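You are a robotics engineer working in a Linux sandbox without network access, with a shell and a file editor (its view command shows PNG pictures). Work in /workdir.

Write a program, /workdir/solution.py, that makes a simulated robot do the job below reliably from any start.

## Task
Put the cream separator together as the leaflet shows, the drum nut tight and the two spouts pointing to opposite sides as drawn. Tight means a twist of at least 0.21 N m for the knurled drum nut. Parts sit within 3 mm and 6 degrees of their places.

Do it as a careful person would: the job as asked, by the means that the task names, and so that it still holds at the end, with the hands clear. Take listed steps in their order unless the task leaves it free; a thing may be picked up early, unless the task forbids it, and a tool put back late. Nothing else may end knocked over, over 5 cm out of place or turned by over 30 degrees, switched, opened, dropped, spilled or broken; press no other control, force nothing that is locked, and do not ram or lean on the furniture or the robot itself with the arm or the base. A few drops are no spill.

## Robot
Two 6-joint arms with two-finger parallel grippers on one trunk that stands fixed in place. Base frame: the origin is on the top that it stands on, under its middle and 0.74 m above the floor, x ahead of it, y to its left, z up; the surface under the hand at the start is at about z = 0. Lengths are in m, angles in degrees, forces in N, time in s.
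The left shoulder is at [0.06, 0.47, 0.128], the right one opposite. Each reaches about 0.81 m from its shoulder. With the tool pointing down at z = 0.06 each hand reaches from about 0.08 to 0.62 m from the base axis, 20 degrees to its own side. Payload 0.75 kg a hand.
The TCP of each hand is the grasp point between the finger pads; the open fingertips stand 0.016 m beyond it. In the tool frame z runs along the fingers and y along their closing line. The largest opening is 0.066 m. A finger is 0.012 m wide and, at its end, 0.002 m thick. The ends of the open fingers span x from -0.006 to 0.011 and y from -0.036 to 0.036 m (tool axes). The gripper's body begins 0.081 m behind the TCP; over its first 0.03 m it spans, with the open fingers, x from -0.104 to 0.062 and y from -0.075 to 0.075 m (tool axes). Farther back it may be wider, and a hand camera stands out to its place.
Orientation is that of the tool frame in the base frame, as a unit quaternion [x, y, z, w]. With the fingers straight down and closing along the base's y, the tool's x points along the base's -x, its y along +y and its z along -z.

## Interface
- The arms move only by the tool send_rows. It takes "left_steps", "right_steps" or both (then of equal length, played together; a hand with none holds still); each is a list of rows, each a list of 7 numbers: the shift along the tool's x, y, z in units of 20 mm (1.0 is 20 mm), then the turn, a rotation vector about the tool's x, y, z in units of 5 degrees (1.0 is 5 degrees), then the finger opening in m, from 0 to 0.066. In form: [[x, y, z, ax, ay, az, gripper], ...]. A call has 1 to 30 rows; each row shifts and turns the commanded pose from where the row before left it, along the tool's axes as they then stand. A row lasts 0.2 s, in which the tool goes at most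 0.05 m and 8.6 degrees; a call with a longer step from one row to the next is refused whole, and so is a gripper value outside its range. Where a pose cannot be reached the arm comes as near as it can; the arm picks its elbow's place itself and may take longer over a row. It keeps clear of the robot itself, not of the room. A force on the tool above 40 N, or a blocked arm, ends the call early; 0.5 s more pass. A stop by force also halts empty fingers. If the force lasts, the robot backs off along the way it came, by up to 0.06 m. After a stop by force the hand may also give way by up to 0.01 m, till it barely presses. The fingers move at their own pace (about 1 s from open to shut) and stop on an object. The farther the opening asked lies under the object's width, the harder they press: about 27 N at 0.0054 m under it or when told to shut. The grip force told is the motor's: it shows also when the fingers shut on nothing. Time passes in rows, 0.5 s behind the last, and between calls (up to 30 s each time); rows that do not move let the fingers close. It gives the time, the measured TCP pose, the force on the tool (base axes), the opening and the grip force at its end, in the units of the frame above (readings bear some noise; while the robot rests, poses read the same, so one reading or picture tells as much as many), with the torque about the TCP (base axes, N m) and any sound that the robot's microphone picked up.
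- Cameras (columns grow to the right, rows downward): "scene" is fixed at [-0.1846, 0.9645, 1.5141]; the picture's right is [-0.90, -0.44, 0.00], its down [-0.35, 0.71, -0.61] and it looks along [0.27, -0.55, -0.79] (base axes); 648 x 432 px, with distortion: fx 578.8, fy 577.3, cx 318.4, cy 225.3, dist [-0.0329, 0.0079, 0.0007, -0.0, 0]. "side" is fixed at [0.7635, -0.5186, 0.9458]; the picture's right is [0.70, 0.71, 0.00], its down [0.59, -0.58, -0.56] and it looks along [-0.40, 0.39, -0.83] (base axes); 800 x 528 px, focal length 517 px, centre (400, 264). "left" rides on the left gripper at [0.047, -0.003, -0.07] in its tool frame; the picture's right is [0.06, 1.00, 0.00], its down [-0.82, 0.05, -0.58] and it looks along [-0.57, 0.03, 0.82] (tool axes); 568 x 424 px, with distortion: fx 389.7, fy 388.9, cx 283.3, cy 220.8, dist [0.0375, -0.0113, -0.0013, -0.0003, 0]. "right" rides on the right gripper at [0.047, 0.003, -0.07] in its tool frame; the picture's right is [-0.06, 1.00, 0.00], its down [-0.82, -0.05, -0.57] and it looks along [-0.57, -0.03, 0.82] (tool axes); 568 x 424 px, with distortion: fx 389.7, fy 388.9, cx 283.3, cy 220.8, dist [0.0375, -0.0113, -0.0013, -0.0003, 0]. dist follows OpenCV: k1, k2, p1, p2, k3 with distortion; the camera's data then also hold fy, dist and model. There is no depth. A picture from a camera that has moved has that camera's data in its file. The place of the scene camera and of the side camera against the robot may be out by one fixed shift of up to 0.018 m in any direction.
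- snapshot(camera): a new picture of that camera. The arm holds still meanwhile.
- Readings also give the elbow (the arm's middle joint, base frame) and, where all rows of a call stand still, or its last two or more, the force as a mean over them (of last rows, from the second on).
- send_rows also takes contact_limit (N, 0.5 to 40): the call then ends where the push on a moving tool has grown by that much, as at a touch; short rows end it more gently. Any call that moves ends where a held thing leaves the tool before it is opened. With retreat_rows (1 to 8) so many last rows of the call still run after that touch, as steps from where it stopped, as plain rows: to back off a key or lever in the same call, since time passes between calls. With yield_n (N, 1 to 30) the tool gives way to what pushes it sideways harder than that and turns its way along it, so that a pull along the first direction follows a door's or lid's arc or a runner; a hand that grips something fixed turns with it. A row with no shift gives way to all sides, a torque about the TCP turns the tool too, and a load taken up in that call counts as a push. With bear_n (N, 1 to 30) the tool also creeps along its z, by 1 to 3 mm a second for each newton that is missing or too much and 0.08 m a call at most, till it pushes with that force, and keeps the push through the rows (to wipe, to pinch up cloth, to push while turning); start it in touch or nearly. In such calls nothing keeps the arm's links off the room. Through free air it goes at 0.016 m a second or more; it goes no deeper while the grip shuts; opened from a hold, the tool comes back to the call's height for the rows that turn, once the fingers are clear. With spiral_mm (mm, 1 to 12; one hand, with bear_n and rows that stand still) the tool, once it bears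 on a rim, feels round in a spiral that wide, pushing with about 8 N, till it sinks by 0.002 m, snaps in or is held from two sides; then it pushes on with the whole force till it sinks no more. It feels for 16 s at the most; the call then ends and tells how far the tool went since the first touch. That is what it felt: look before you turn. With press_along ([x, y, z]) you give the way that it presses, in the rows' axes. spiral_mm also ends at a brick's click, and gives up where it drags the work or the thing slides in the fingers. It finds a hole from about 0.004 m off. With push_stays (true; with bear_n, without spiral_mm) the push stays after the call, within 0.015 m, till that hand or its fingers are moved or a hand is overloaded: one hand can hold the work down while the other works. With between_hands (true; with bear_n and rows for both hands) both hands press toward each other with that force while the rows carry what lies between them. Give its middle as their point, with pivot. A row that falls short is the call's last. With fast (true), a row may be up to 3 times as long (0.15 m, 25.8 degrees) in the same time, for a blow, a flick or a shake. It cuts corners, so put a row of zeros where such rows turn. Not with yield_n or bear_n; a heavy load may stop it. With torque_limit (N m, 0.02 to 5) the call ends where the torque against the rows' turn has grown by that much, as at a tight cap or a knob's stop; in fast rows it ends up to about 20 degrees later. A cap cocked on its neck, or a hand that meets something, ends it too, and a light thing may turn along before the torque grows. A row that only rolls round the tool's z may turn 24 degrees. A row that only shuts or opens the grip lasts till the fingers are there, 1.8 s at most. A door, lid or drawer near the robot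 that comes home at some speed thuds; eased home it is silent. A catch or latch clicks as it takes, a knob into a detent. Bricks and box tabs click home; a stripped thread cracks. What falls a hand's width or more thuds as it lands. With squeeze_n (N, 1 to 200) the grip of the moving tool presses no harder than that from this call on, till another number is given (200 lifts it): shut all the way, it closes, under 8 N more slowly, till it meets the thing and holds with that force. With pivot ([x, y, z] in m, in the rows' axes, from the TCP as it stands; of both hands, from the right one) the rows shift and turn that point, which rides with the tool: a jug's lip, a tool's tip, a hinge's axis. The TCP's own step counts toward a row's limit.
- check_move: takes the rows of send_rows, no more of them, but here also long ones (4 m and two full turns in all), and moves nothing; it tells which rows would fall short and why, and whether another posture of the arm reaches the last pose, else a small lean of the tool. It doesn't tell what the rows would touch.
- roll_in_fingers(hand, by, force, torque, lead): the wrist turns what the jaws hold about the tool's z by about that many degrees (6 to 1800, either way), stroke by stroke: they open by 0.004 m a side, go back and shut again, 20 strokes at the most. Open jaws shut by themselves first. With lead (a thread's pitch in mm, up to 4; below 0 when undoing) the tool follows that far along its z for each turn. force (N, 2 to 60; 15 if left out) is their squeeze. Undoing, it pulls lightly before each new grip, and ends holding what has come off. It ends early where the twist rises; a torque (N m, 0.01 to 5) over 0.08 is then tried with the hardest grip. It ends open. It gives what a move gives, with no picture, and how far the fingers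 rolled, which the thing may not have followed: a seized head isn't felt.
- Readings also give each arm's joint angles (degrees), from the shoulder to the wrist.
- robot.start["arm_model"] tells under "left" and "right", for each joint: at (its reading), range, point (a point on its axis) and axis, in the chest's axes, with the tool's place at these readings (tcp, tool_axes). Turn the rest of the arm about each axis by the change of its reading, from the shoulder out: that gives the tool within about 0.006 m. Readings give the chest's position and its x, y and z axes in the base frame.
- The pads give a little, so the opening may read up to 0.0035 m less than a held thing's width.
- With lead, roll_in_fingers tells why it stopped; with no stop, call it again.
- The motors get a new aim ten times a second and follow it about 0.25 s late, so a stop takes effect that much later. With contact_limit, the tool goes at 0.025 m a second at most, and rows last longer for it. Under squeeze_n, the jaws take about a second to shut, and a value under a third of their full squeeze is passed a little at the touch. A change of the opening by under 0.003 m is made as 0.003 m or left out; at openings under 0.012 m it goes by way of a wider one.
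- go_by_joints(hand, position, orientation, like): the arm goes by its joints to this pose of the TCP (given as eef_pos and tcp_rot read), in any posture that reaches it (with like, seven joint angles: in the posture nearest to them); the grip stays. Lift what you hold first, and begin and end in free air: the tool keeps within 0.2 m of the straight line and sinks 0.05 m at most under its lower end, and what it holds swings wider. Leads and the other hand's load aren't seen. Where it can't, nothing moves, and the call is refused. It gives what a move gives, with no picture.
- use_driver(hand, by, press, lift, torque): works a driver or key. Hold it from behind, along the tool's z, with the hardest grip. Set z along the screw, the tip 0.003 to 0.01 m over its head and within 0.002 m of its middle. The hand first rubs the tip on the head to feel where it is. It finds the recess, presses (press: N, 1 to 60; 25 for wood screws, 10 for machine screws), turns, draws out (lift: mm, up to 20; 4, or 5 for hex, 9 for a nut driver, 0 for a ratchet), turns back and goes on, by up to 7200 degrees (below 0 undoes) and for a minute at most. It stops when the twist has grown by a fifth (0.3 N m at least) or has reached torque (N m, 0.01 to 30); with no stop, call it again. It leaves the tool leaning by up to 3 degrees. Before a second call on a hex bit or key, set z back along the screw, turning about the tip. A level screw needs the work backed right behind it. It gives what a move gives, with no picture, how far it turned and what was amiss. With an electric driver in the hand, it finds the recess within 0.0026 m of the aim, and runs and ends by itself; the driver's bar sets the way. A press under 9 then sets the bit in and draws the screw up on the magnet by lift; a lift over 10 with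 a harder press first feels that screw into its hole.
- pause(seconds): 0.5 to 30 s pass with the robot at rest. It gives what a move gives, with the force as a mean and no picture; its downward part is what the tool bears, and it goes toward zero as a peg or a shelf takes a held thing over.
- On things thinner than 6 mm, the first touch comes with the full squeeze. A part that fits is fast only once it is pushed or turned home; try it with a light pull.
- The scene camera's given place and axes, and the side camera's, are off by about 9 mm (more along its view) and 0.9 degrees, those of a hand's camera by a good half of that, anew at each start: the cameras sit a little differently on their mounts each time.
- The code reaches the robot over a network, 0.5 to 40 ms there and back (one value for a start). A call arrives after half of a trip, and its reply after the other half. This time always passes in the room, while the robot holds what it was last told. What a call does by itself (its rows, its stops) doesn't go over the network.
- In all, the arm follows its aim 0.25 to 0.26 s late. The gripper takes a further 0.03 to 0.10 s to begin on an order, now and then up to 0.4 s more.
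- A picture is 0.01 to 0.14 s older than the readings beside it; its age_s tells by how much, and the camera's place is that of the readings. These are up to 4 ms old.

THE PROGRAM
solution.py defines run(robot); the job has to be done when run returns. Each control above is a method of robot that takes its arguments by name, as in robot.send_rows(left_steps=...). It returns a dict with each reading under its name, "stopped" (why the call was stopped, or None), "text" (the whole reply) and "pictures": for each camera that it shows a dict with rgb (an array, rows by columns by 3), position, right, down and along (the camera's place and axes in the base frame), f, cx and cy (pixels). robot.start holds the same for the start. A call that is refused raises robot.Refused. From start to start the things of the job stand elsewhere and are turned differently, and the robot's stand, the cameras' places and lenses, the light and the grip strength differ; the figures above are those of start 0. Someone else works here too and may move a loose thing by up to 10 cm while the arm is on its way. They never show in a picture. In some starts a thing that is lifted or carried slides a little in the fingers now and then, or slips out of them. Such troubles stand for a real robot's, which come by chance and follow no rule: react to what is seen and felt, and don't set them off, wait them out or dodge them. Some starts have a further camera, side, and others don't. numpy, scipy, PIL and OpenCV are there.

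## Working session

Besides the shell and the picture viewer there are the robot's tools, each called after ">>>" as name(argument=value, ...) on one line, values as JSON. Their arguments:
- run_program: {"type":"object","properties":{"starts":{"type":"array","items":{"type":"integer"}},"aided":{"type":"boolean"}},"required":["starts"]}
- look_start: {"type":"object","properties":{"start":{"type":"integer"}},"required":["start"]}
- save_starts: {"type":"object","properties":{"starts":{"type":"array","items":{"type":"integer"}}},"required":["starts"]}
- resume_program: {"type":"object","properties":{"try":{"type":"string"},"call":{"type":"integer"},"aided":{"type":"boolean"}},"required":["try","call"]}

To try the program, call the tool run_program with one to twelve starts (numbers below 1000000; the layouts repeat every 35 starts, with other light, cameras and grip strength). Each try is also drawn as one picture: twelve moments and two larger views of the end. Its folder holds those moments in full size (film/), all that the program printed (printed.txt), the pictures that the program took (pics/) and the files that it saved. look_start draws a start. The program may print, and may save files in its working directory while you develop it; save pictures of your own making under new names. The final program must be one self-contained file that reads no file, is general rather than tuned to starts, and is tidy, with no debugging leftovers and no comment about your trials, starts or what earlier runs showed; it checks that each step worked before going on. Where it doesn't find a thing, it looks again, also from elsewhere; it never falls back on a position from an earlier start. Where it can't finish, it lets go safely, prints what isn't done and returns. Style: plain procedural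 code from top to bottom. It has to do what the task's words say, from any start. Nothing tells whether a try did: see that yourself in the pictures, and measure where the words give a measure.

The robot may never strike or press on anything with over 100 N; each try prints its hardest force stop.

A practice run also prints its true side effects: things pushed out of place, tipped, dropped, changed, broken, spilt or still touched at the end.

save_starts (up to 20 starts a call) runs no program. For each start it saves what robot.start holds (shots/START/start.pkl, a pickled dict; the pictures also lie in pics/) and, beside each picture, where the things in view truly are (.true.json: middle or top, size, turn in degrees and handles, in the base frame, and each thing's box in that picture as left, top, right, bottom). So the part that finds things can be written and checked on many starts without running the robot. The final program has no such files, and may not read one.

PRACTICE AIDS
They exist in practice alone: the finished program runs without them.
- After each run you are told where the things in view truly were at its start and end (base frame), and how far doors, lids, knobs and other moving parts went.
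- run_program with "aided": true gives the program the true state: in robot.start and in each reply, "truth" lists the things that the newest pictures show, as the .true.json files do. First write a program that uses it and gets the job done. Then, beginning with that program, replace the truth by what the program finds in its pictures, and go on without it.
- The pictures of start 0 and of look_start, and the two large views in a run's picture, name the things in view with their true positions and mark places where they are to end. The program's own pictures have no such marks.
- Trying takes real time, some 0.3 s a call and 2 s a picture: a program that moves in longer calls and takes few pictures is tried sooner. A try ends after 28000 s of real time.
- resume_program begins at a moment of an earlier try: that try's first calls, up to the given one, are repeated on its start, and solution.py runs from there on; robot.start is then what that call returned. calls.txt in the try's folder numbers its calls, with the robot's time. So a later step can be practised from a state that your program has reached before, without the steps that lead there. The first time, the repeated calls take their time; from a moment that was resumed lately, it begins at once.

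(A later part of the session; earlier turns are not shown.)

```bash
cd /workdir; cat src/30_vision.py src/35_room.py
```

```text
# ---------------------------------------------------------------------------------------------
# Fitting shapes in pictures

def make_view(picture):
    rgb = picture["rgb"]
    told = frame(1000 * np.array(picture["position"]), Rotation.from_matrix(
        np.array([picture["right"], picture["down"], picture["along"]]).T).as_matrix())
    return Record(rgb=rgb, told=told, pose=told, light=None, directions=None, colours=None, adjusted=False,
                  focal=np.array([picture["f"], picture.get("fy", picture["f"])]),
                  centre=np.array([picture["cx"], picture["cy"]]),
                  lens=np.array(picture.get("dist", np.zeros(5))),
                  size=np.array(rgb.shape[1::-1]), covered=np.zeros(rgb.shape[:2], np.uint8))


def project(view, points):
    seen = local(view.pose, points)
    depth = np.maximum(seen[..., 2], 1.0)
    x, y = np.clip(seen[..., 0] / depth, -9, 9), np.clip(seen[..., 1] / depth, -9, 9)
    k1, k2, p1, p2, k3 = view.lens
    r2 = np.minimum(x * x + y * y, 1.5)
    gain = 1 + r2 * (k1 + r2 * (k2 + r2 * k3))
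    return view.centre + view.focal * np.stack([x * gain + 2 * p1 * x * y + p2 * (r2 + 2 * x * x),
                                                y * gain + 2 * p2 * x * y + p1 * (r2 + 2 * y * y)], -1)


def pixel_motion(view, points):
    """For each point, the 2 x 3 matrix that tells how its pixel moves when it does."""
    seen = local(view.pose, points)
    slope = seen[:, :2] / seen[:, 2:]
    axes = view.pose[:3, :3].T
    return (axes[:2] - slope[:, :, None] * axes[2]) * (view.focal / seen[:, 2:])[:, :, None]


def pixels_on_level(view, pixels, height):
    """Where the rays of these pixels meet a level plane."""
    rays = np.c_[(pixels - view.centre) / view.focal, np.ones(len(pixels))] @ view.pose[:3, :3].T
    eye = view.pose[:3, 3]
    return eye + rays * ((height - eye[2]) / np.minimum(rays[:, 2], -1e-3))[:, None]


def in_sight(view, pixels, border=4):
    inside = ((pixels > border) & (pixels < view.size - 1 - border)).all(-1)
    column, row = pixels[inside].astype(int).T
    inside[inside] = view.covered[row, column] == 0
    return inside


def hidden_by(profile, points, eye):
    """Which points a turned profile hides from the eye; all in the profile's own frame."""
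    rays = unit(eye - points)
    rays[np.abs(rays[:, 2]) < 1e-4, 2] = 1e-4
    (r, z), (dr, dz) = profile[:-1].T, np.diff(profile, axis=0).T
    t0, t1 = (z - points[:, 2:]) / rays[:, 2:], dz / rays[:, 2:]
    x0, y0 = points[:, :1] + t0 * rays[:, :1], points[:, 1:2] + t0 * rays[:, 1:2]
    x1, y1 = t1 * rays[:, :1], t1 * rays[:, 1:2]
    a, b, c = x1 * x1 + y1 * y1 - dr * dr + 1e-30, x0 * x1 + y0 * y1 - r * dr, x0 * x0 + y0 * y0 - r * r
    square = b * b - a * c
    root = np.sqrt(np.maximum(square, 0))
    hit = np.zeros(square.shape, bool)
    for s in ((root - b) / a, (-root - b) / a):
        hit |= (square > 0) & (s >= 0) & (s <= 1) & (t0 + s * t1 > 0.5)
    return hit.any(1)


def outline(form, eye, spacing):
    """Points on the edges that a shape shows to the eye, and their tangents, in its own frame."""
    points, tangents = [], []
    reach, bearing = max(length(eye[:2]), 1e-6), np.arctan2(eye[1], eye[0])
    for index, (r, z) in enumerate(form.profile):
        if r > 0 and index not in form.faint:
            count = int(np.clip(2 * np.pi * r / spacing, 10, 480))
            angles = bearing + (np.arange(count) + 0.5) * 2 * np.pi / count
            cos, sin = np.cos(angles), np.sin(angles)
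            points.append(np.stack([r * cos, r * sin, np.full(count, z)], 1))
            tangents.append(np.stack([-sin, cos, np.zeros(count)], 1))
    lines = list(form.edges)
    for index, ((r0, z0), (r1, z1)) in enumerate(zip(form.profile, form.profile[1:])):
        if z1 - z0 > 2.5 and not {index, index + 1} <= set(form.faint):
            cosine = (r0 + (r1 - r0) * (eye[2] - z0) / (z1 - z0)) / reach
            for angle in bearing + np.array([-1, 1]) * np.arccos(cosine) if abs(cosine) < 1 else ():
                side = np.array([np.cos(angle), np.sin(angle), 0])
                lines.append((r0 * side + z0 * Z, r1 * side + z1 * Z))
    for start, end in lines:
        along, ray = end - start, unit(eye - start)
        count = int(np.clip(length(along - ray * (along @ ray)) / spacing, 1, 60))
        points.append(start + along * ((np.arange(count) + 0.5) / count)[:, None])
        tangents.append(np.tile(unit(along), (count, 1)))
    points, tangents = np.vstack(points), np.vstack(tangents)
    shown = ~hidden_by(form.profile, points, eye) if len(form.profile) else slice(None)
    return points[shown], tangents[shown]


def unhidden(points, eye, others):
    """Which points no other thing hides from the eye."""
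    shown = np.ones(len(points), bool)
    rays = eye - points
    for other in others:
        form = other.shape
        offset = carry(other.pose, Z * form.height / 2) - points
        along = np.clip((offset * rays).sum(1) / (rays * rays).sum(1), 0, 1)
        near = shown & (length(offset - along[:, None] * rays) < np.hypot(form.radius, form.height / 2))
        if near.any() and len(form.profile):
            shown[near] = ~hidden_by(form.profile, local(other.pose, points[near]), local(other.pose, eye))
    return shown


def visible_edges(view, form, pose, others=(), pixel_step=3.0):
    """Edge points of a shape that the picture should show, their normals in the picture, and the
    share of its outline that they make up."""
    eye = view.pose[:3, 3]
    spacing = pixel_step * length(carry(pose, Z * form.height / 2) - eye) / view.focal[0]
    points, tangents = outline(form, local(pose, eye), spacing)
    total = max(len(points), 1)
    points, tangents = carry(pose, points), tangents @ pose[:3, :3].T
    keep = in_sight(view, project(view, points)) & (local(view.pose, points)[:, 2] > 10)
    keep[keep] = unhidden(points[keep], eye, others)
    points, tangents = points[keep], tangents[keep]
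    along = unit(project(view, points + 0.1 * tangents) - project(view, points))
    return points, along[:, ::-1] * [1, -1], len(points) / total


def direction_maps(view):
    """For each of twelve directions, how clearly each pixel lies on an edge across it."""
    if view.directions is None:
        image = cv2.GaussianBlur(view.rgb.astype(np.float32), (0, 0), 0.6)
        gain = 0.5 / np.sqrt(cv2.blur(image, (5, 5)) + 4)
        gx, gy = cv2.Sobel(image, -1, 1, 0) * gain, cv2.Sobel(image, -1, 0, 1) * gain
        xx, xy, yy = (cv2.transform(product, np.ones((1, 3))) for product in (gx * gx, gx * gy, gy * gy))
        power = xx + yy
        strength = power / (power + 0.5 * cv2.GaussianBlur(power, (0, 0), 2.5) + 2) * (view.covered == 0)
        angle = (np.arctan2(2 * xy, xx - yy) * (128 / np.pi)).round().astype(int).astype(np.uint8)
        maps = []
        for index in range(12):
            table = (255 * np.cos(np.pi * (np.arange(256) / 256 - index / 12)) ** 8).astype(np.float32)
            maps.append(cv2.GaussianBlur(strength * cv2.LUT(angle, table), (0, 0), 1.1).astype(np.uint8))
        view.directions = np.stack(maps)
        view.directions[:, [0, -1]] = view.directions[:, :, [0, -1]] = 0
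    return view.directions


def colour_maps(view):
    """Which pixels have each of the parts' colours, against the grey of the table."""
    if view.colours is None:
        rgb = cv2.GaussianBlur(view.rgb, (0, 0), 0.8) + np.float32(6)
        sample = rgb[::6, ::6][view.covered[::6, ::6] == 0]
        tint = sample.max(1) / sample.min(1)
        grey = np.median(sample[tint < max(1.35, np.quantile(tint, 0.2))], axis=0)
        r, g, b = cv2.split(rgb / grey)
        view.colours = {"red": (r > 1.45 * g) & (g < 1.3 * b), "orange": (r > 1.3 * g) & (g > 1.2 * b),
                        "yellow": (g > 1.25 * b) & (r > 0.9 * g) & (r < 1.55 * g), "blue": b > 1.3 * r}
        plain = ~np.any(list(view.colours.values()), axis=0)
        view.colours.update(black=plain & (g < 0.7), white=plain & (g > 0.5))
    return view.colours


def colour_share(view, form, fit):
    """The share of a fit's edges that have the shape's colour on one side at least."""
    sides = [np.clip(fit.pixels + k * fit.normals + 0.5, 0, view.size - 1).astype(int) for k in (-2, 2)]
    mask = colour_maps(view)[form.colour]
    return np.mean(np.any([mask[side[:, 1], side[:, 0]] for side in sides], axis=0))


def edge_scores(view, points, normals, shifts):
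    """For each shift of the points, how well they lie on edges of the picture (0 to 1)."""
    maps = direction_maps(view)
    layers = np.round(np.arctan2(normals[:, 1], normals[:, 0]) * 12 / np.pi).astype(np.int32) % 12
    start, motion = project(view, points) + 0.5, pixel_motion(view, points)
    column, row = (np.clip((shifts @ motion[:, k].T + start[:, k]).astype(np.int32), 0, view.size[k] - 1)
                   for k in (0, 1))
    return maps.ravel()[(layers * view.size[1] + row) * view.size[0] + column].mean(1) / 255


def ranked_poses(view, form, poses, shifts, others=()):
    """These poses, each with the best of these shifts, in the order of how well they lie on edges."""
    ranked = []
    for pose in poses:
        points, normals, _ = visible_edges(view, form, pose, others, 6.0)
        every = len(points) // 100 + 1
        scores = edge_scores(view, points[::every], normals[::every], shifts) if len(points) >= 10 else None
        ranked.append((0.0, pose) if scores is None else (scores.max(), moved(pose, shifts[scores.argmax()])))
    return [pose for _, pose in sorted(ranked, key=lambda entry: -entry[0])]


def sight_shifts(view, pose, across, along):
    """A grid of shifts across and along the line of sight, about a pixel and a half apart."""
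    ray = pose[:3, 3] - view.pose[:3, 3]
    step = max(1.5 * length(ray) / view.focal[0], across / 14)
    side = unit(np.cross(ray, view.pose[:3, 1]))
    axes = np.array([side, np.cross(unit(ray), side), unit(ray)])
    return grid(span(across, step), span(across, step), span(along, 4 * step)) @ axes


def find_edges(view, pixels, normals, width):
    """For each pixel, the offset along its normal to the most likely edge, and that edge's strength."""
    if view.light is None:
        view.light = cv2.GaussianBlur((view.rgb / np.float32(255)) ** 2.2, (0, 0), 0.6)
    offsets = span(np.ceil(2.5 * width) + 1, 0.5)
    line = pixels[:, None] + offsets[:, None] * normals[:, None]
    beside = (normals[:, ::-1] * [1, -1])[:, None]
    colours = sum(cv2.remap(view.light, (line + k * beside).astype(np.float32), None, cv2.INTER_LINEAR,
                            borderMode=cv2.BORDER_REPLICATE) for k in (-1, 0, 1)) / 3
    change = length(colours[:, 2:] - colours[:, :-2])
    before, middle, after = change[:, :-2], change[:, 1:-1], change[:, 2:]
    offsets, strength = offsets[2:-2], 30 * middle / (colours[:, 2:-2].mean(2) + 0.002) ** 0.77
    merit = ((middle >= after) & (middle > before)) * np.sqrt(strength) * np.exp(-0.5 * (offsets / width) ** 2)
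    pick = np.arange(len(pixels)), merit.argmax(1)
    a, b, c = before[pick], middle[pick], after[pick]
    fine = np.clip(0.25 * (a - c) / np.minimum(a - 2 * b + c, -1e-6), -0.5, 0.5)
    return offsets[pick[1]] + fine, strength[pick] * (merit[pick] > 0)


def spread(shift, spin):
    """The covariance of a pose that is unsure by so much along and about each axis."""
    return np.diag(np.r_[np.ones(3) * shift, np.ones(3) * spin] ** 2)


def fit_pose(view, form, pose, others=(), slack=spread(3.0, 2 * DEG), widths=(2.0, 1.5, 1.0, 1.0),
             expected=None):
    """Draws a shape's pose onto the picture's edges, held near the expected pose by its slack.
    Gives None if too little of it is in sight."""
    start = pose if expected is None else expected
    stiffness = np.linalg.inv(slack)
    for index, width in enumerate(widths):
        if index % 2 == 0:
            points, normals, share = visible_edges(view, form, pose, others)
            if len(points) < 20:
                return None
            own = local(pose, points)
        points = carry(pose, own)
        offsets, strength = find_edges(view, project(view, points), normals, width)
        weights = 2 * np.clip((strength - 2) / 8, 0, 1) / (1 + (offsets / (0.7 * width)) ** 2) ** 2
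        shift = np.einsum("ni,nij->nj", normals, pixel_motion(view, points))
        rows = np.c_[shift, np.cross(points - pose[:3, 3], shift)]
        if len(form.profile):                  # a turn about its own axis does not show
            rows[:, 3:] -= np.outer(rows[:, 3:] @ pose[:3, 2], pose[:3, 2])
        information, pull = rows.T @ (rows * weights[:, None]), rows.T @ (weights * offsets)
        back = np.r_[start[:3, 3] - pose[:3, 3], turn_between(pose, start)]
        step = np.linalg.solve(information + stiffness, pull + stiffness @ back)
        pose = moved(pose, step[:3], step[3:])
    rest = np.linalg.solve(information + stiffness / 30, pull - information @ step)
    matched = (np.abs(offsets - rows @ step) < np.maximum(0.8, 0.25 * length(shift))) & (strength > 3)
    return Record(pose=pose, unbiased=moved(pose, rest[:3], rest[3:]), information=information, share=share,
                  pixels=project(view, carry(pose, own)), normals=normals, quality=matched.mean())


# ---------------------------------------------------------------------------------------------
# Keeping clear of things

TIPS = np.array([3.9, 0.0, 16.0])      # the middle between the fingertips, in the tool's frame
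FAR = 40.0                             # wider gaps all count the same
HAND_BOXES = np.array([[(-22, -76, -108), (24, 76, -81)], [(24, -12, -92), (64, 12, -66)],
                       [(-106, -32, -145), (-22, 32, -83)], [(-40, -35, -230), (35, 35, -108)]], float)


def box_points(box, step=16):
    points = grid(*[np.linspace(low, high, int((high - low) / step) + 2) for low, high in box.T])
    return points[((points == box[0]) | (points == box[1])).any(1)]


def hand_points(opening, tips=True):
    """Points all over the hand, in the tool's frame."""
    points = [box_points(box) for box in HAND_BOXES]
    for back in (0, 6) * tips + (12, 18, 25, 33, 42, 52, 62, 74, 86):
        flare = min(back, 60)
        across = np.linspace(-1 - 0.37 * flare, 8.8 + 0.2 * flare + 10 * (back > 50), 3 + back // 25)
        faces = opening / 2 + np.array([0.1 * flare, 1.5 + 0.433 * flare])
        points.append(grid(across, np.r_[faces, -faces], [TIPS[2] - back]))
    return np.vstack(points)


def shape_points(form):
    """Points all over a shape, in its own frame."""
    points = [] if form.box is None else [box_points(form.box, 12)]
    for start, end in zip(form.profile, form.profile[1:]):
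        for r, z in np.linspace(start, end, int(length(end - start) / 15) + 1, endpoint=False):
            angles = np.linspace(0, 2 * np.pi, int(r / 2.2) + 5)
            points.append(np.c_[r * np.cos(angles), r * np.sin(angles), np.full(len(angles), z)])
    return np.vstack(points)


def load_points(arm):
    """Points all over the hand and what it holds."""
    points = hand_points(arm.width if arm.held else max(arm.opening, arm.width))
    return np.vstack([points, carry(arm.hold, shape_points(arm.held.shape))]) if arm.held else points


def gaps_to(thing, points):
    """How far each point is from a thing."""
    form, own = thing.shape, local(thing.pose, points)
    gaps = np.full(points.shape[:-1], FAR)
    if len(form.profile):
        if form.distances is None:
            corners = np.vstack([form.profile, [form.profile[-1, 0], form.profile[0, 1]]]) + [0, FAR]
            free = np.ones((int(2 * (form.height + 2 * FAR)), int(2 * (form.radius + FAR))), np.uint8)
            cv2.fillPoly(free, [np.round(2 * corners).astype(np.int32)], 0)
            form.distances = cv2.distanceTransform(free, cv2.DIST_L2, 5) / 2
        rows, columns = form.distances.shape
        gaps = form.distances[np.clip(2 * (own[..., 2] + FAR) + 0.5, 0, rows - 1).astype(int),
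                              np.minimum(2 * np.hypot(own[..., 0], own[..., 1]) + 0.5, columns - 1).astype(int)]
    if form.box is not None:
        gaps = np.minimum(gaps, length(own - np.clip(own, *form.box)))
    return gaps


def present(w, *but):
    return [thing for thing in w.things if thing.state != "gone" and not any(thing is other for other in but)]


def other_arm(w, arm):
    return w.arms[HANDS[1 - HANDS.index(arm.hand)]]


def arm_points(arm, q, cloud):
    """Points all over the forearm, and those of a cloud that rides with the tool."""
    tool, axes, joints = chain(arm.hand, q)
    sides = 35 * np.array([axes[2], np.cross(axes[2], axes[3])])
    forearm = np.linspace(joints[2], joints[3], 11)[:, None] + np.vstack([sides, -sides])
    return carry(arm.stand, np.vstack([carry(tool, cloud), forearm.reshape(-1, 3)]))


def room(w, arm, path, cloud, *but):
    """For each of these joint angles, the narrowest gap between the arm and what is around it."""
    points = np.array([arm_points(arm, q, cloud) for q in path])
    low, high = points.min((0, 1)), points.max((0, 1))
    gaps = np.minimum(points[..., 2].min(1) - w.floor, FAR)
    for thing in present(w, arm.held, *but) + w.fixtures:
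        form = thing.shape
        middle = carry(thing.pose, Z * form.height / 2)
        if form.box is not None or (length(middle - np.clip(middle, low, high))
                                    < np.hypot(form.radius, form.height / 2) + FAR):
            gaps = np.minimum(gaps, gaps_to(thing, points).min(1) - 5 * (thing.name == "tap"))
    other = other_arm(w, arm)
    if other.held:
        tree = cKDTree(arm_points(other, true_joints(other), load_points(other)))
        gaps = np.minimum(gaps, tree.query(points, distance_upper_bound=2 * FAR)[0].min(1) - 20)
    return gaps
```

```bash
cd /workdir; cat src/40_motion.py src/50_model.py
```

```text
# ---------------------------------------------------------------------------------------------
# Moving the soft arms

WIDE = 66.0
SAG = np.array([0, -0.22, -0.11, -1.0, -0.7, 0]) * DEG        # per N m of weight on the joint
FRICTION = np.array([0.17, 0.49, 0.82, 0.16, 0.33, 0.23]) * DEG
FRICTION_PER_LOAD = np.array([0, 0.1, -0.09, 0, 0, 0]) * DEG
LEAST_MOVE = np.array([0.05, 0.06, 0.06, 0.1, 0.08, 0.1]) * DEG   # a joint sticks on anything less
ROW_SHIFT, ROW_TURN = 48.0, 8.3 * DEG
MARGIN = 20.0                                                 # the gap that is kept on the way


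def make_arm(hand):
    return Record(hand=hand, read=None, width=WIDE, opening=WIDE, command=None, lost=True,
                  goal=None, side=np.zeros(6), trail=np.zeros((2, 6)), twist=0.0,
                  errors=np.zeros(17), offsets=np.zeros(6), stand=np.eye(4),
                  told_mount=None, seen_mount=None, mount=None, mount_quality=-1.0, blank=None,
                  held=None, hold=None, unsure=None)


def take_reading(w, reading):
    for hand, arm in w.arms.items():
        arm.read = read_joints(reading, hand)
        arm.width = 1000 * reading[hand + "_gripper_width"]
        arm.twist = read_pose(reading, hand)[:3, 2] @ reading[hand + "_moment"]
    return reading


def trailing(arm, q):
    """How far each joint's aim has to be ahead of the joint to move it backward and forward."""
    pose, axes, points = chain(arm.hand, q)
    shoulder, elbow, wrist = points[1:4]
    centres = np.array([(shoulder + elbow) / 2, (elbow + wrist) / 2, wrist + 80 * pose[:3, 2]])
    masses = np.array([0.8, 0.7, 0.8]) * (np.arange(3) >= np.array([[3], [0], [1], [2], [2], [3]]))
    levers = np.einsum("jm,jmk->jk", masses, centres - points[:, None]) / 1000
    load = (np.cross(levers, -9.81 * Z) * axes).sum(1)
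    friction = FRICTION + FRICTION_PER_LOAD * np.abs(load)
    return SAG * load + np.array([-friction, friction]) + arm.trail


def renew_aim(w, arm):
    """In free air, sets the arm's aim outright, since rows drift and after a stop it is known only roughly."""
    try:
        take_reading(w, w.robot.go_by_joints(
            hand=arm.hand, position=(arm.command[:3, 3] / 1000).tolist(),
            orientation=Rotation.from_matrix(arm.command[:3, :3]).as_quat().tolist(),
            like=np.insert(arm.read * JOINT_SIGNS[arm.hand] / DEG, 2, 0).tolist()))
        arm.lost, arm.goal = False, None
    except w.robot.Refused:
        pass


def send_poses(w, arm, poses, **options):
    """Sends the arm's aim through these poses."""
    rows, aims = [], [arm.command]
    for pose in poses:
        shift, spin = pose[:3, 3] - aims[-1][:3, 3], turn_between(aims[-1], pose)
        count = int(max(length(shift) / ROW_SHIFT, length(spin) / ROW_TURN)) + 1
        for _ in range(count):
            axes = aims[-1][:3, :3]
            rows.append(np.r_[shift @ axes / 20 / count, spin @ axes / (5 * DEG) / count,
                              arm.opening / 1000].round(9).tolist())
            aims.append(moved(aims[-1], shift / count, spin / count))
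    for first in range(0, len(rows), 30):
        before = chain(arm.hand, arm.read)[0]
        reading = take_reading(w, w.robot.send_rows(**{arm.hand + "_steps": rows[first:first + 30]}, **options))
        now = chain(arm.hand, arm.read)[0]
        if "bear_n" in options:
            aims[-1] = moved(aims[first], now[:3, 3] - before[:3, 3], turn_between(before, now))
            arm.lost, arm.goal = True, None
        elif reading["stopped"]:
            arm.command, arm.lost, arm.goal = now, True, None
            raise Mishap(reading["stopped"].split(";")[0])
    arm.command = aims[-1]


def drive(w, arm, path, free=True):
    """Takes the arm through these true joint angles, aiming ahead by what each joint trails.
    In free air it learns from where the arm ends."""
    if arm.goal is None:
        arm.goal, arm.side = arm.read, np.zeros(6)
    goals, aims = [arm.goal], []
    for q in path:
        goal = q - arm.offsets
        going = np.abs(goal - arm.goal) > LEAST_MOVE
        arm.goal, arm.side = np.where(going, goal, arm.goal), np.where(going, np.sign(goal - arm.goal), arm.side)
        back, forth = trailing(arm, goal)
        aims.append(goal + (forth + back) / 2 + arm.side * (forth - back) / 2)
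        goals.append(arm.goal)
    send_poses(w, arm, [chain(arm.hand, aim)[0] for aim in aims + aims[-1:]])
    if free and not arm.lost:
        ways = np.ptp(goals, axis=0)
        miss = np.clip(goal - arm.read, -DEG, DEG) * (ways > 0)
        arm.trail += np.where([arm.side < 0, arm.side > 0], 0.5, 0.25 if ways.max() > 10 * DEG else 0.0) * miss


def set_fingers(w, arm, opening, squeeze=200):
    arm.opening = opening
    send_poses(w, arm, [arm.command], squeeze_n=squeeze)


def eased(count):
    """Shares of a way for so many rows, with a soft start and end."""
    speeds = np.minimum(np.minimum(np.arange(count) + 0.7, np.arange(count)[::-1] + 0.35), 2)
    return np.cumsum(speeds) / speeds.sum()


def joint_path(arm, start, end):
    """Joint angles from start to end, moving all joints evenly."""
    poses = [tool_pose(arm, q) for q in np.linspace(start, end, 4)]
    far = sum(max(length(b[:3, 3] - a[:3, 3]) / 36, length(turn_between(a, b)) / (7.4 * DEG))
              for a, b in zip(poses, poses[1:]))
    return [start + (end - start) * share for share in eased(int(far + 2.5))]


def straight_path(arm, start, end, pace):
    """Joint angles along the straight line between two tool poses, at so many mm a row."""
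    shift, spin = end[:3, 3] - start[:3, 3], turn_between(start, end)
    far = max(length(shift) / pace, length(spin) / (5 * DEG))
    path = [joints_for(arm, moved(start, shift * share, spin * share)) for share in eased(int(far + 2.2))]
    if any(q is None for q in path):
        raise Mishap("a place is out of reach")
    return path


def glide(w, arm, pose, pace=12.0, free=True):
    """Moves the tool straight to a pose."""
    drive(w, arm, straight_path(arm, tool_pose(arm), pose, pace), free)


def rise(w, arm, pose, height, free=False):
    """Takes the tool straight up to so high above this pose, or as far as the arm reaches."""
    for height in np.arange(height, 3, -3):
        if joints_for(arm, raised(pose, height)) is not None:
            return glide(w, arm, raised(pose, height), 7, free)


def run_up(arm, pose, point, height):
    """A pose above this one from which all joints come to it in motion, so that none sticks.
    The given point of the tool comes straight down."""
    centre = carry(pose, point)
    outward = unit((centre - SHOULDER[arm.hand]) * [1, 1, 0])
    return raised(turned_about(pose, centre, 1.2 * DEG * outward), height)


def settle(w, arm, pose, point, across, up, tries=5):
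    """Comes down to a pose again and again, until a point of the tool is near enough to its place."""
    for attempt in range(tries):
        miss = carry(pose, point) - carry(tool_pose(arm), point)
        if length(miss[:2]) < across * (1 + 0.12 * attempt) and abs(miss[2]) < up:
            return
        start = run_up(arm, pose, point, 9)
        drive(w, arm, straight_path(arm, tool_pose(arm), start, 12) + straight_path(arm, start, pose, 3.5))


def lifted(arm, q, height, reach):
    """Joint angles with the tool at least this high and the wrist at most this far out."""
    pose = chain(arm.hand, q)[0]
    pose[2, 3] = max(pose[2, 3], height)
    wrist = pose[:3, 3] - WRIST_TO_TOOL * pose[:3, 2] - SHOULDER[arm.hand]
    reach = min(reach, np.sqrt(max(588 ** 2 - wrist[2] ** 2, 100)))
    pose[:2, 3] -= unit(wrist[:2]) * max(length(wrist[:2]) - reach, 0)
    q = unchain(arm.hand, pose)
    return np.clip(q, *(JOINT_RANGE + arm.offsets + np.array([[3], [-3]]) * DEG))


def waypoints(arm, q):
    """Joint angles to pass on a way from or to these: higher, nearer to the shoulder, or aside."""
    pose = tool_pose(arm, q)
    shifts = np.vstack([grid((-80, 0, 80), (-80, 0, 80), (5, 50)), grid((-35, 0, 35), (-35, 0, 35), [20]),
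                        np.outer((-50, -110, -170), pose[:3, 2])])
    aside = [joints_for(arm, moved(pose, shift)) for shift in shifts]
    return ([lifted(arm, q, *limits) for limits in grid((110, 160, 210, 260, 320, 380), (600, 400, 280))]
            + [q for q in aside if q is not None and joint_room(arm, q) > 3 * DEG])


def clear_way(w, arm, start, goal):
    """The shortest path that keeps the margin to everything, or most of it. Near its ends the
    gap may be as narrow as it is there."""
    cloud = load_points(arm)
    stops = np.array([start, goal, *np.unique(np.round(waypoints(arm, start) + waypoints(arm, goal), 3), axis=0)])
    places, ends = np.array([tool_pose(arm, q)[:3, 3] for q in stops]), room(w, arm, stops[:2], cloud)

    def margins(path):
        ways = length(np.array([tool_pose(arm, q)[:3, 3] for q in path])[:, None] - places[:2])
        return room(w, arm, path, cloud) / np.clip((0.7 * ends + 0.2 * ways).min(1), 1, MARGIN)

    rows = 2.5 + np.maximum(length(places[:, None] - places) / 36, np.abs(stops[:, None] - stops).max(2) / (7 * DEG))
    kept, checked = np.minimum.outer(*[np.r_[1, margins(stops[1:])]] * 2), set()
    for least in (1, 0.7, 0.4):
        while (onward := dijkstra(rows * (kept >= least), indices=1, return_predecessors=True)[1])[0] >= 0:
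            legs = [(0, onward[0])]
            while legs[-1][1] != 1:
                legs.append((legs[-1][1], onward[legs[-1][1]]))
            for a, b in set(legs) - checked:
                kept[a, b] = kept[b, a] = margins(np.linspace(stops[a], stops[b], int(2 * rows[a, b]))[1:]).min()
                checked.add((a, b))
            if all(kept[leg] >= least for leg in legs):
                return [q for a, b in legs for q in joint_path(arm, stops[a], stops[b])]
    raise Mishap("there is no clear way")


def travel(w, arm, pose):
    """Takes the tool to a pose, clear of everything."""
    if arm.lost:
        renew_aim(w, arm)
    goal = joints_for(arm, pose)
    if goal is None:
        raise Mishap("a place is out of reach")
    drive(w, arm, clear_way(w, arm, true_joints(arm), goal))


def around_shoulder(arm, bearing, reach, height, yaw=0.0, tilt=0.0):
    return frame(SHOULDER[arm.hand] * [1, 1, 0] + turn(bearing * Z) @ [reach, 0, height],
                 pointing(bearing + yaw, tilt))


def park(w, arm):
    travel(w, arm, around_shoulder(arm, 0, 260, 260))


def take_turn(w, arm):
    """Makes this the arm that works; the other one waits at its own side."""
    if w.working is not None and w.working is not arm:
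        park(w, w.working)
    w.working = arm
    return arm


# ---------------------------------------------------------------------------------------------
# Calibrating the arms on what their cameras see

ERROR_SIZES = np.r_[[3 * DEG] * 6, [4.0] * 3, [0.4 * DEG] * 2, [0.3] * 3, [0.2 * DEG] * 3]
PLAY = np.array([0.06, 0.06, 0.08, 0.1, 0.1, 0.1]) * DEG      # what a joint differs from view to view


def find_mount(arm, picture):
    """Measures where the hand's camera sits, from the open fingers in its picture."""
    view = make_view(picture)
    if arm.told_mount is None:
        arm.told_mount = invert(chain(arm.hand, arm.read)[0]) @ view.told
    view.pose = arm.told_mount
    fingers = shape("black", edges=mirrored(polyline(*finger_corners(arm.width))))
    pose = ranked_poses(view, fingers, [frame(shift) for shift in grid(*[span(16, 8)] * 3)],
                        grid(*[span(4.2, 0.6)] * 3))[0]
    fit = fit_pose(view, fingers, pose, slack=spread(5.0, 0.4 * DEG), widths=(2, 2, 1.5, 1, 1, 1))
    if fit.quality > arm.mount_quality:
        arm.seen_mount = arm.mount = invert(fit.pose) @ arm.told_mount
        arm.mount_quality = fit.quality
        arm.blank = Record(focal=view.focal, centre=view.centre, lens=view.lens, size=view.size,
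                           covered=finger_cover(view, arm))


def finger_cover(view, arm):
    """The pixels that the hand's own fingers cover."""
    bare = Record(**{**vars(view), "pose": arm.mount})
    corners = finger_corners(arm.width)
    flare = corners[0] + [[0, 60, -40], [3, 60, -14], [3, 6.3, -14]]
    root = corners[-1] + np.array([[-9, 2.5, -24], [0, 60, -24]])
    cover = np.zeros(view.rgb.shape[:2], np.uint8)
    for side in (1, -1):
        pixels = project(bare, np.vstack([flare, corners, root]) * [1, side, 1])
        cv2.fillPoly(cover, [pixels.round().astype(np.int32)], 1)
    return cv2.dilate(cover, cv2.getStructuringElement(cv2.MORPH_ELLIPSE, (9, 9)))


def hand_view(arm, picture):
    view = make_view(picture)
    view.arm, view.q = arm, unchain(arm.hand, view.told @ invert(arm.told_mount))
    view.play, view.sightings = np.zeros(6), []
    view.pose, view.covered = camera_pose(view)[0], finger_cover(view, arm)
    return view


def camera_pose(view):
    """Where the camera was by the calibration, and its twist for each of the arm's errors."""
    arm = view.arm
    tool, axes, points = chain(arm.hand, view.q + arm.errors[:6] + view.play)
    tool = arm.stand @ tool
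    camera = tool @ arm.mount
    turns = np.vstack([axes @ arm.stand[:3, :3].T, X, Y, tool[:3, :3].T])
    pivots = np.vstack([carry(arm.stand, points), [SHOULDER[arm.hand]] * 2, [camera[:3, 3]] * 3])
    twists = np.zeros((17, 6))
    twists[np.r_[:6, 9:11, 14:17]] = np.c_[np.cross(pivots, turns), turns]
    twists[6:9, :3], twists[11:14, :3] = np.eye(3), tool[:3, :3].T
    return camera, twists


def loosened(weight, ray, across, along):
    """The weight of a measured pose with some more doubt across its ray and, as a share, along it."""
    doubts = spread(across, 0.25 * DEG)
    doubts[:3, :3] += np.outer(ray, ray) * along ** 2
    return np.linalg.solve(np.eye(6) + weight @ doubts, weight)


def make_sighting(view, thing, fit):
    """A fit as a measurement in the camera's axes, no surer than shapes are known."""
    ray = fit.pose[:3, 3] - view.pose[:3, 3]
    weight = loosened(fit.information, ray, 0.1 + 0.0004 * length(ray), 0.004)
    axes = np.kron(np.eye(2), view.pose[:3, :3])
    return Record(thing=thing, pose=invert(view.pose) @ fit.unbiased, weight=axes.T @ weight @ axes, trust=1.0)


def add_sighting(view, thing, fit):
    view.sightings.append(make_sighting(view, thing, fit))


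def calibrate(w, rounds=2):
    """Adjusts the arms' errors and the places of the things that were seen standing."""
    views = [view for view in w.views if view.sightings]
    things = list({id(s.thing): s.thing for view in views for s in view.sightings}.values())
    column = {id(thing): 34 + 2 * index for index, thing in enumerate(things)}
    size = 34 + 2 * len(things)
    prior = np.r_[ERROR_SIZES, ERROR_SIZES, [300.0] * (size - 34)] ** -2
    for _ in range(rounds):
        matrix, pull, plays = np.diag(prior), np.zeros(size), []
        pull[:34] = -prior[:34] * np.r_[w.arms["left"].errors, w.arms["right"].errors]
        for view in views:
            view.pose, twists = camera_pose(view)
            axes = np.kron(np.eye(2), view.pose[:3, :3])
            used = np.r_[17 * HANDS.index(view.arm.hand) + np.arange(17),
                         [column[id(s.thing)] + k for s in view.sightings for k in (0, 1)]]
            block, force = np.zeros((len(used),) * 2), np.zeros(len(used))
            for index, sighting in enumerate(view.sightings):
                pose = view.pose @ sighting.pose
                gap = np.r_[sighting.thing.pose[:3, 3] - pose[:3, 3], pose[1, 2], -pose[0, 2], 0]
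                rows = np.zeros((len(used), 6))
                rows[:17] = twists
                rows[:17, :3] += np.cross(twists[:, 3:], pose[:3, 3])
                rows[17 + 2 * index:19 + 2 * index, :2] = -np.eye(2)
                weight = axes @ sighting.weight @ axes.T
                if view.adjusted:
                    sighting.trust = 1 / (1 + gap @ weight @ gap / 16)
                weighted = rows @ weight * sighting.trust
                block, force = block + weighted @ rows.T, force + weighted @ gap
            play = np.linalg.solve(block[:6, :6] + np.diag(PLAY ** -2),
                                   np.c_[force[:6] - view.play / PLAY ** 2, block[:6]])
            matrix[np.ix_(used, used)] += block - block[:, :6] @ play[:, 1:]
            pull[used] += force - block[:, :6] @ play[:, 0]
            plays.append((used, play))
        spreads = np.linalg.inv(matrix)
        step = spreads @ pull
        for view, (used, play) in zip(views, plays):
            view.play, view.adjusted = view.play + play[:, 0] - play[:, 1:] @ step[used], True
        for thing in things:
            thing.pose[:2, 3] += step[column[id(thing)]:][:2]
        for index, arm in enumerate(w.arms.values()):
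            own = slice(17 * index, 17 * index + 17)
            errors = arm.errors = arm.errors + step[own]
            shoulder = frame(SHOULDER[arm.hand])
            arm.stand = moved(shoulder, errors[6:9], np.r_[errors[9:11], 0]) @ invert(shoulder)
            arm.mount = moved(arm.seen_mount, errors[11:14], errors[14:17])
    w.spreads, w.columns = spreads, column
    for view in w.views:
        view.pose = camera_pose(view)[0]
        view.arm.offsets = view.arm.errors[:6] + view.play


def doubt(w, view, thing):
    """How far a thing may be from where a view should show it, by what the calibration knows."""
    twists = camera_pose(view)[1]
    rows = np.zeros((len(w.spreads), 3))
    rows[17 * HANDS.index(view.arm.hand):][:17] = twists[:, :3] + np.cross(twists[:, 3:], thing.pose[:3, 3])
    if id(thing) in w.columns:
        rows[w.columns[id(thing)]:][:2, :2] = -np.eye(2)
    return 2 + 2.5 * np.sqrt(np.linalg.eigvalsh(rows.T @ w.spreads @ rows).max())
```

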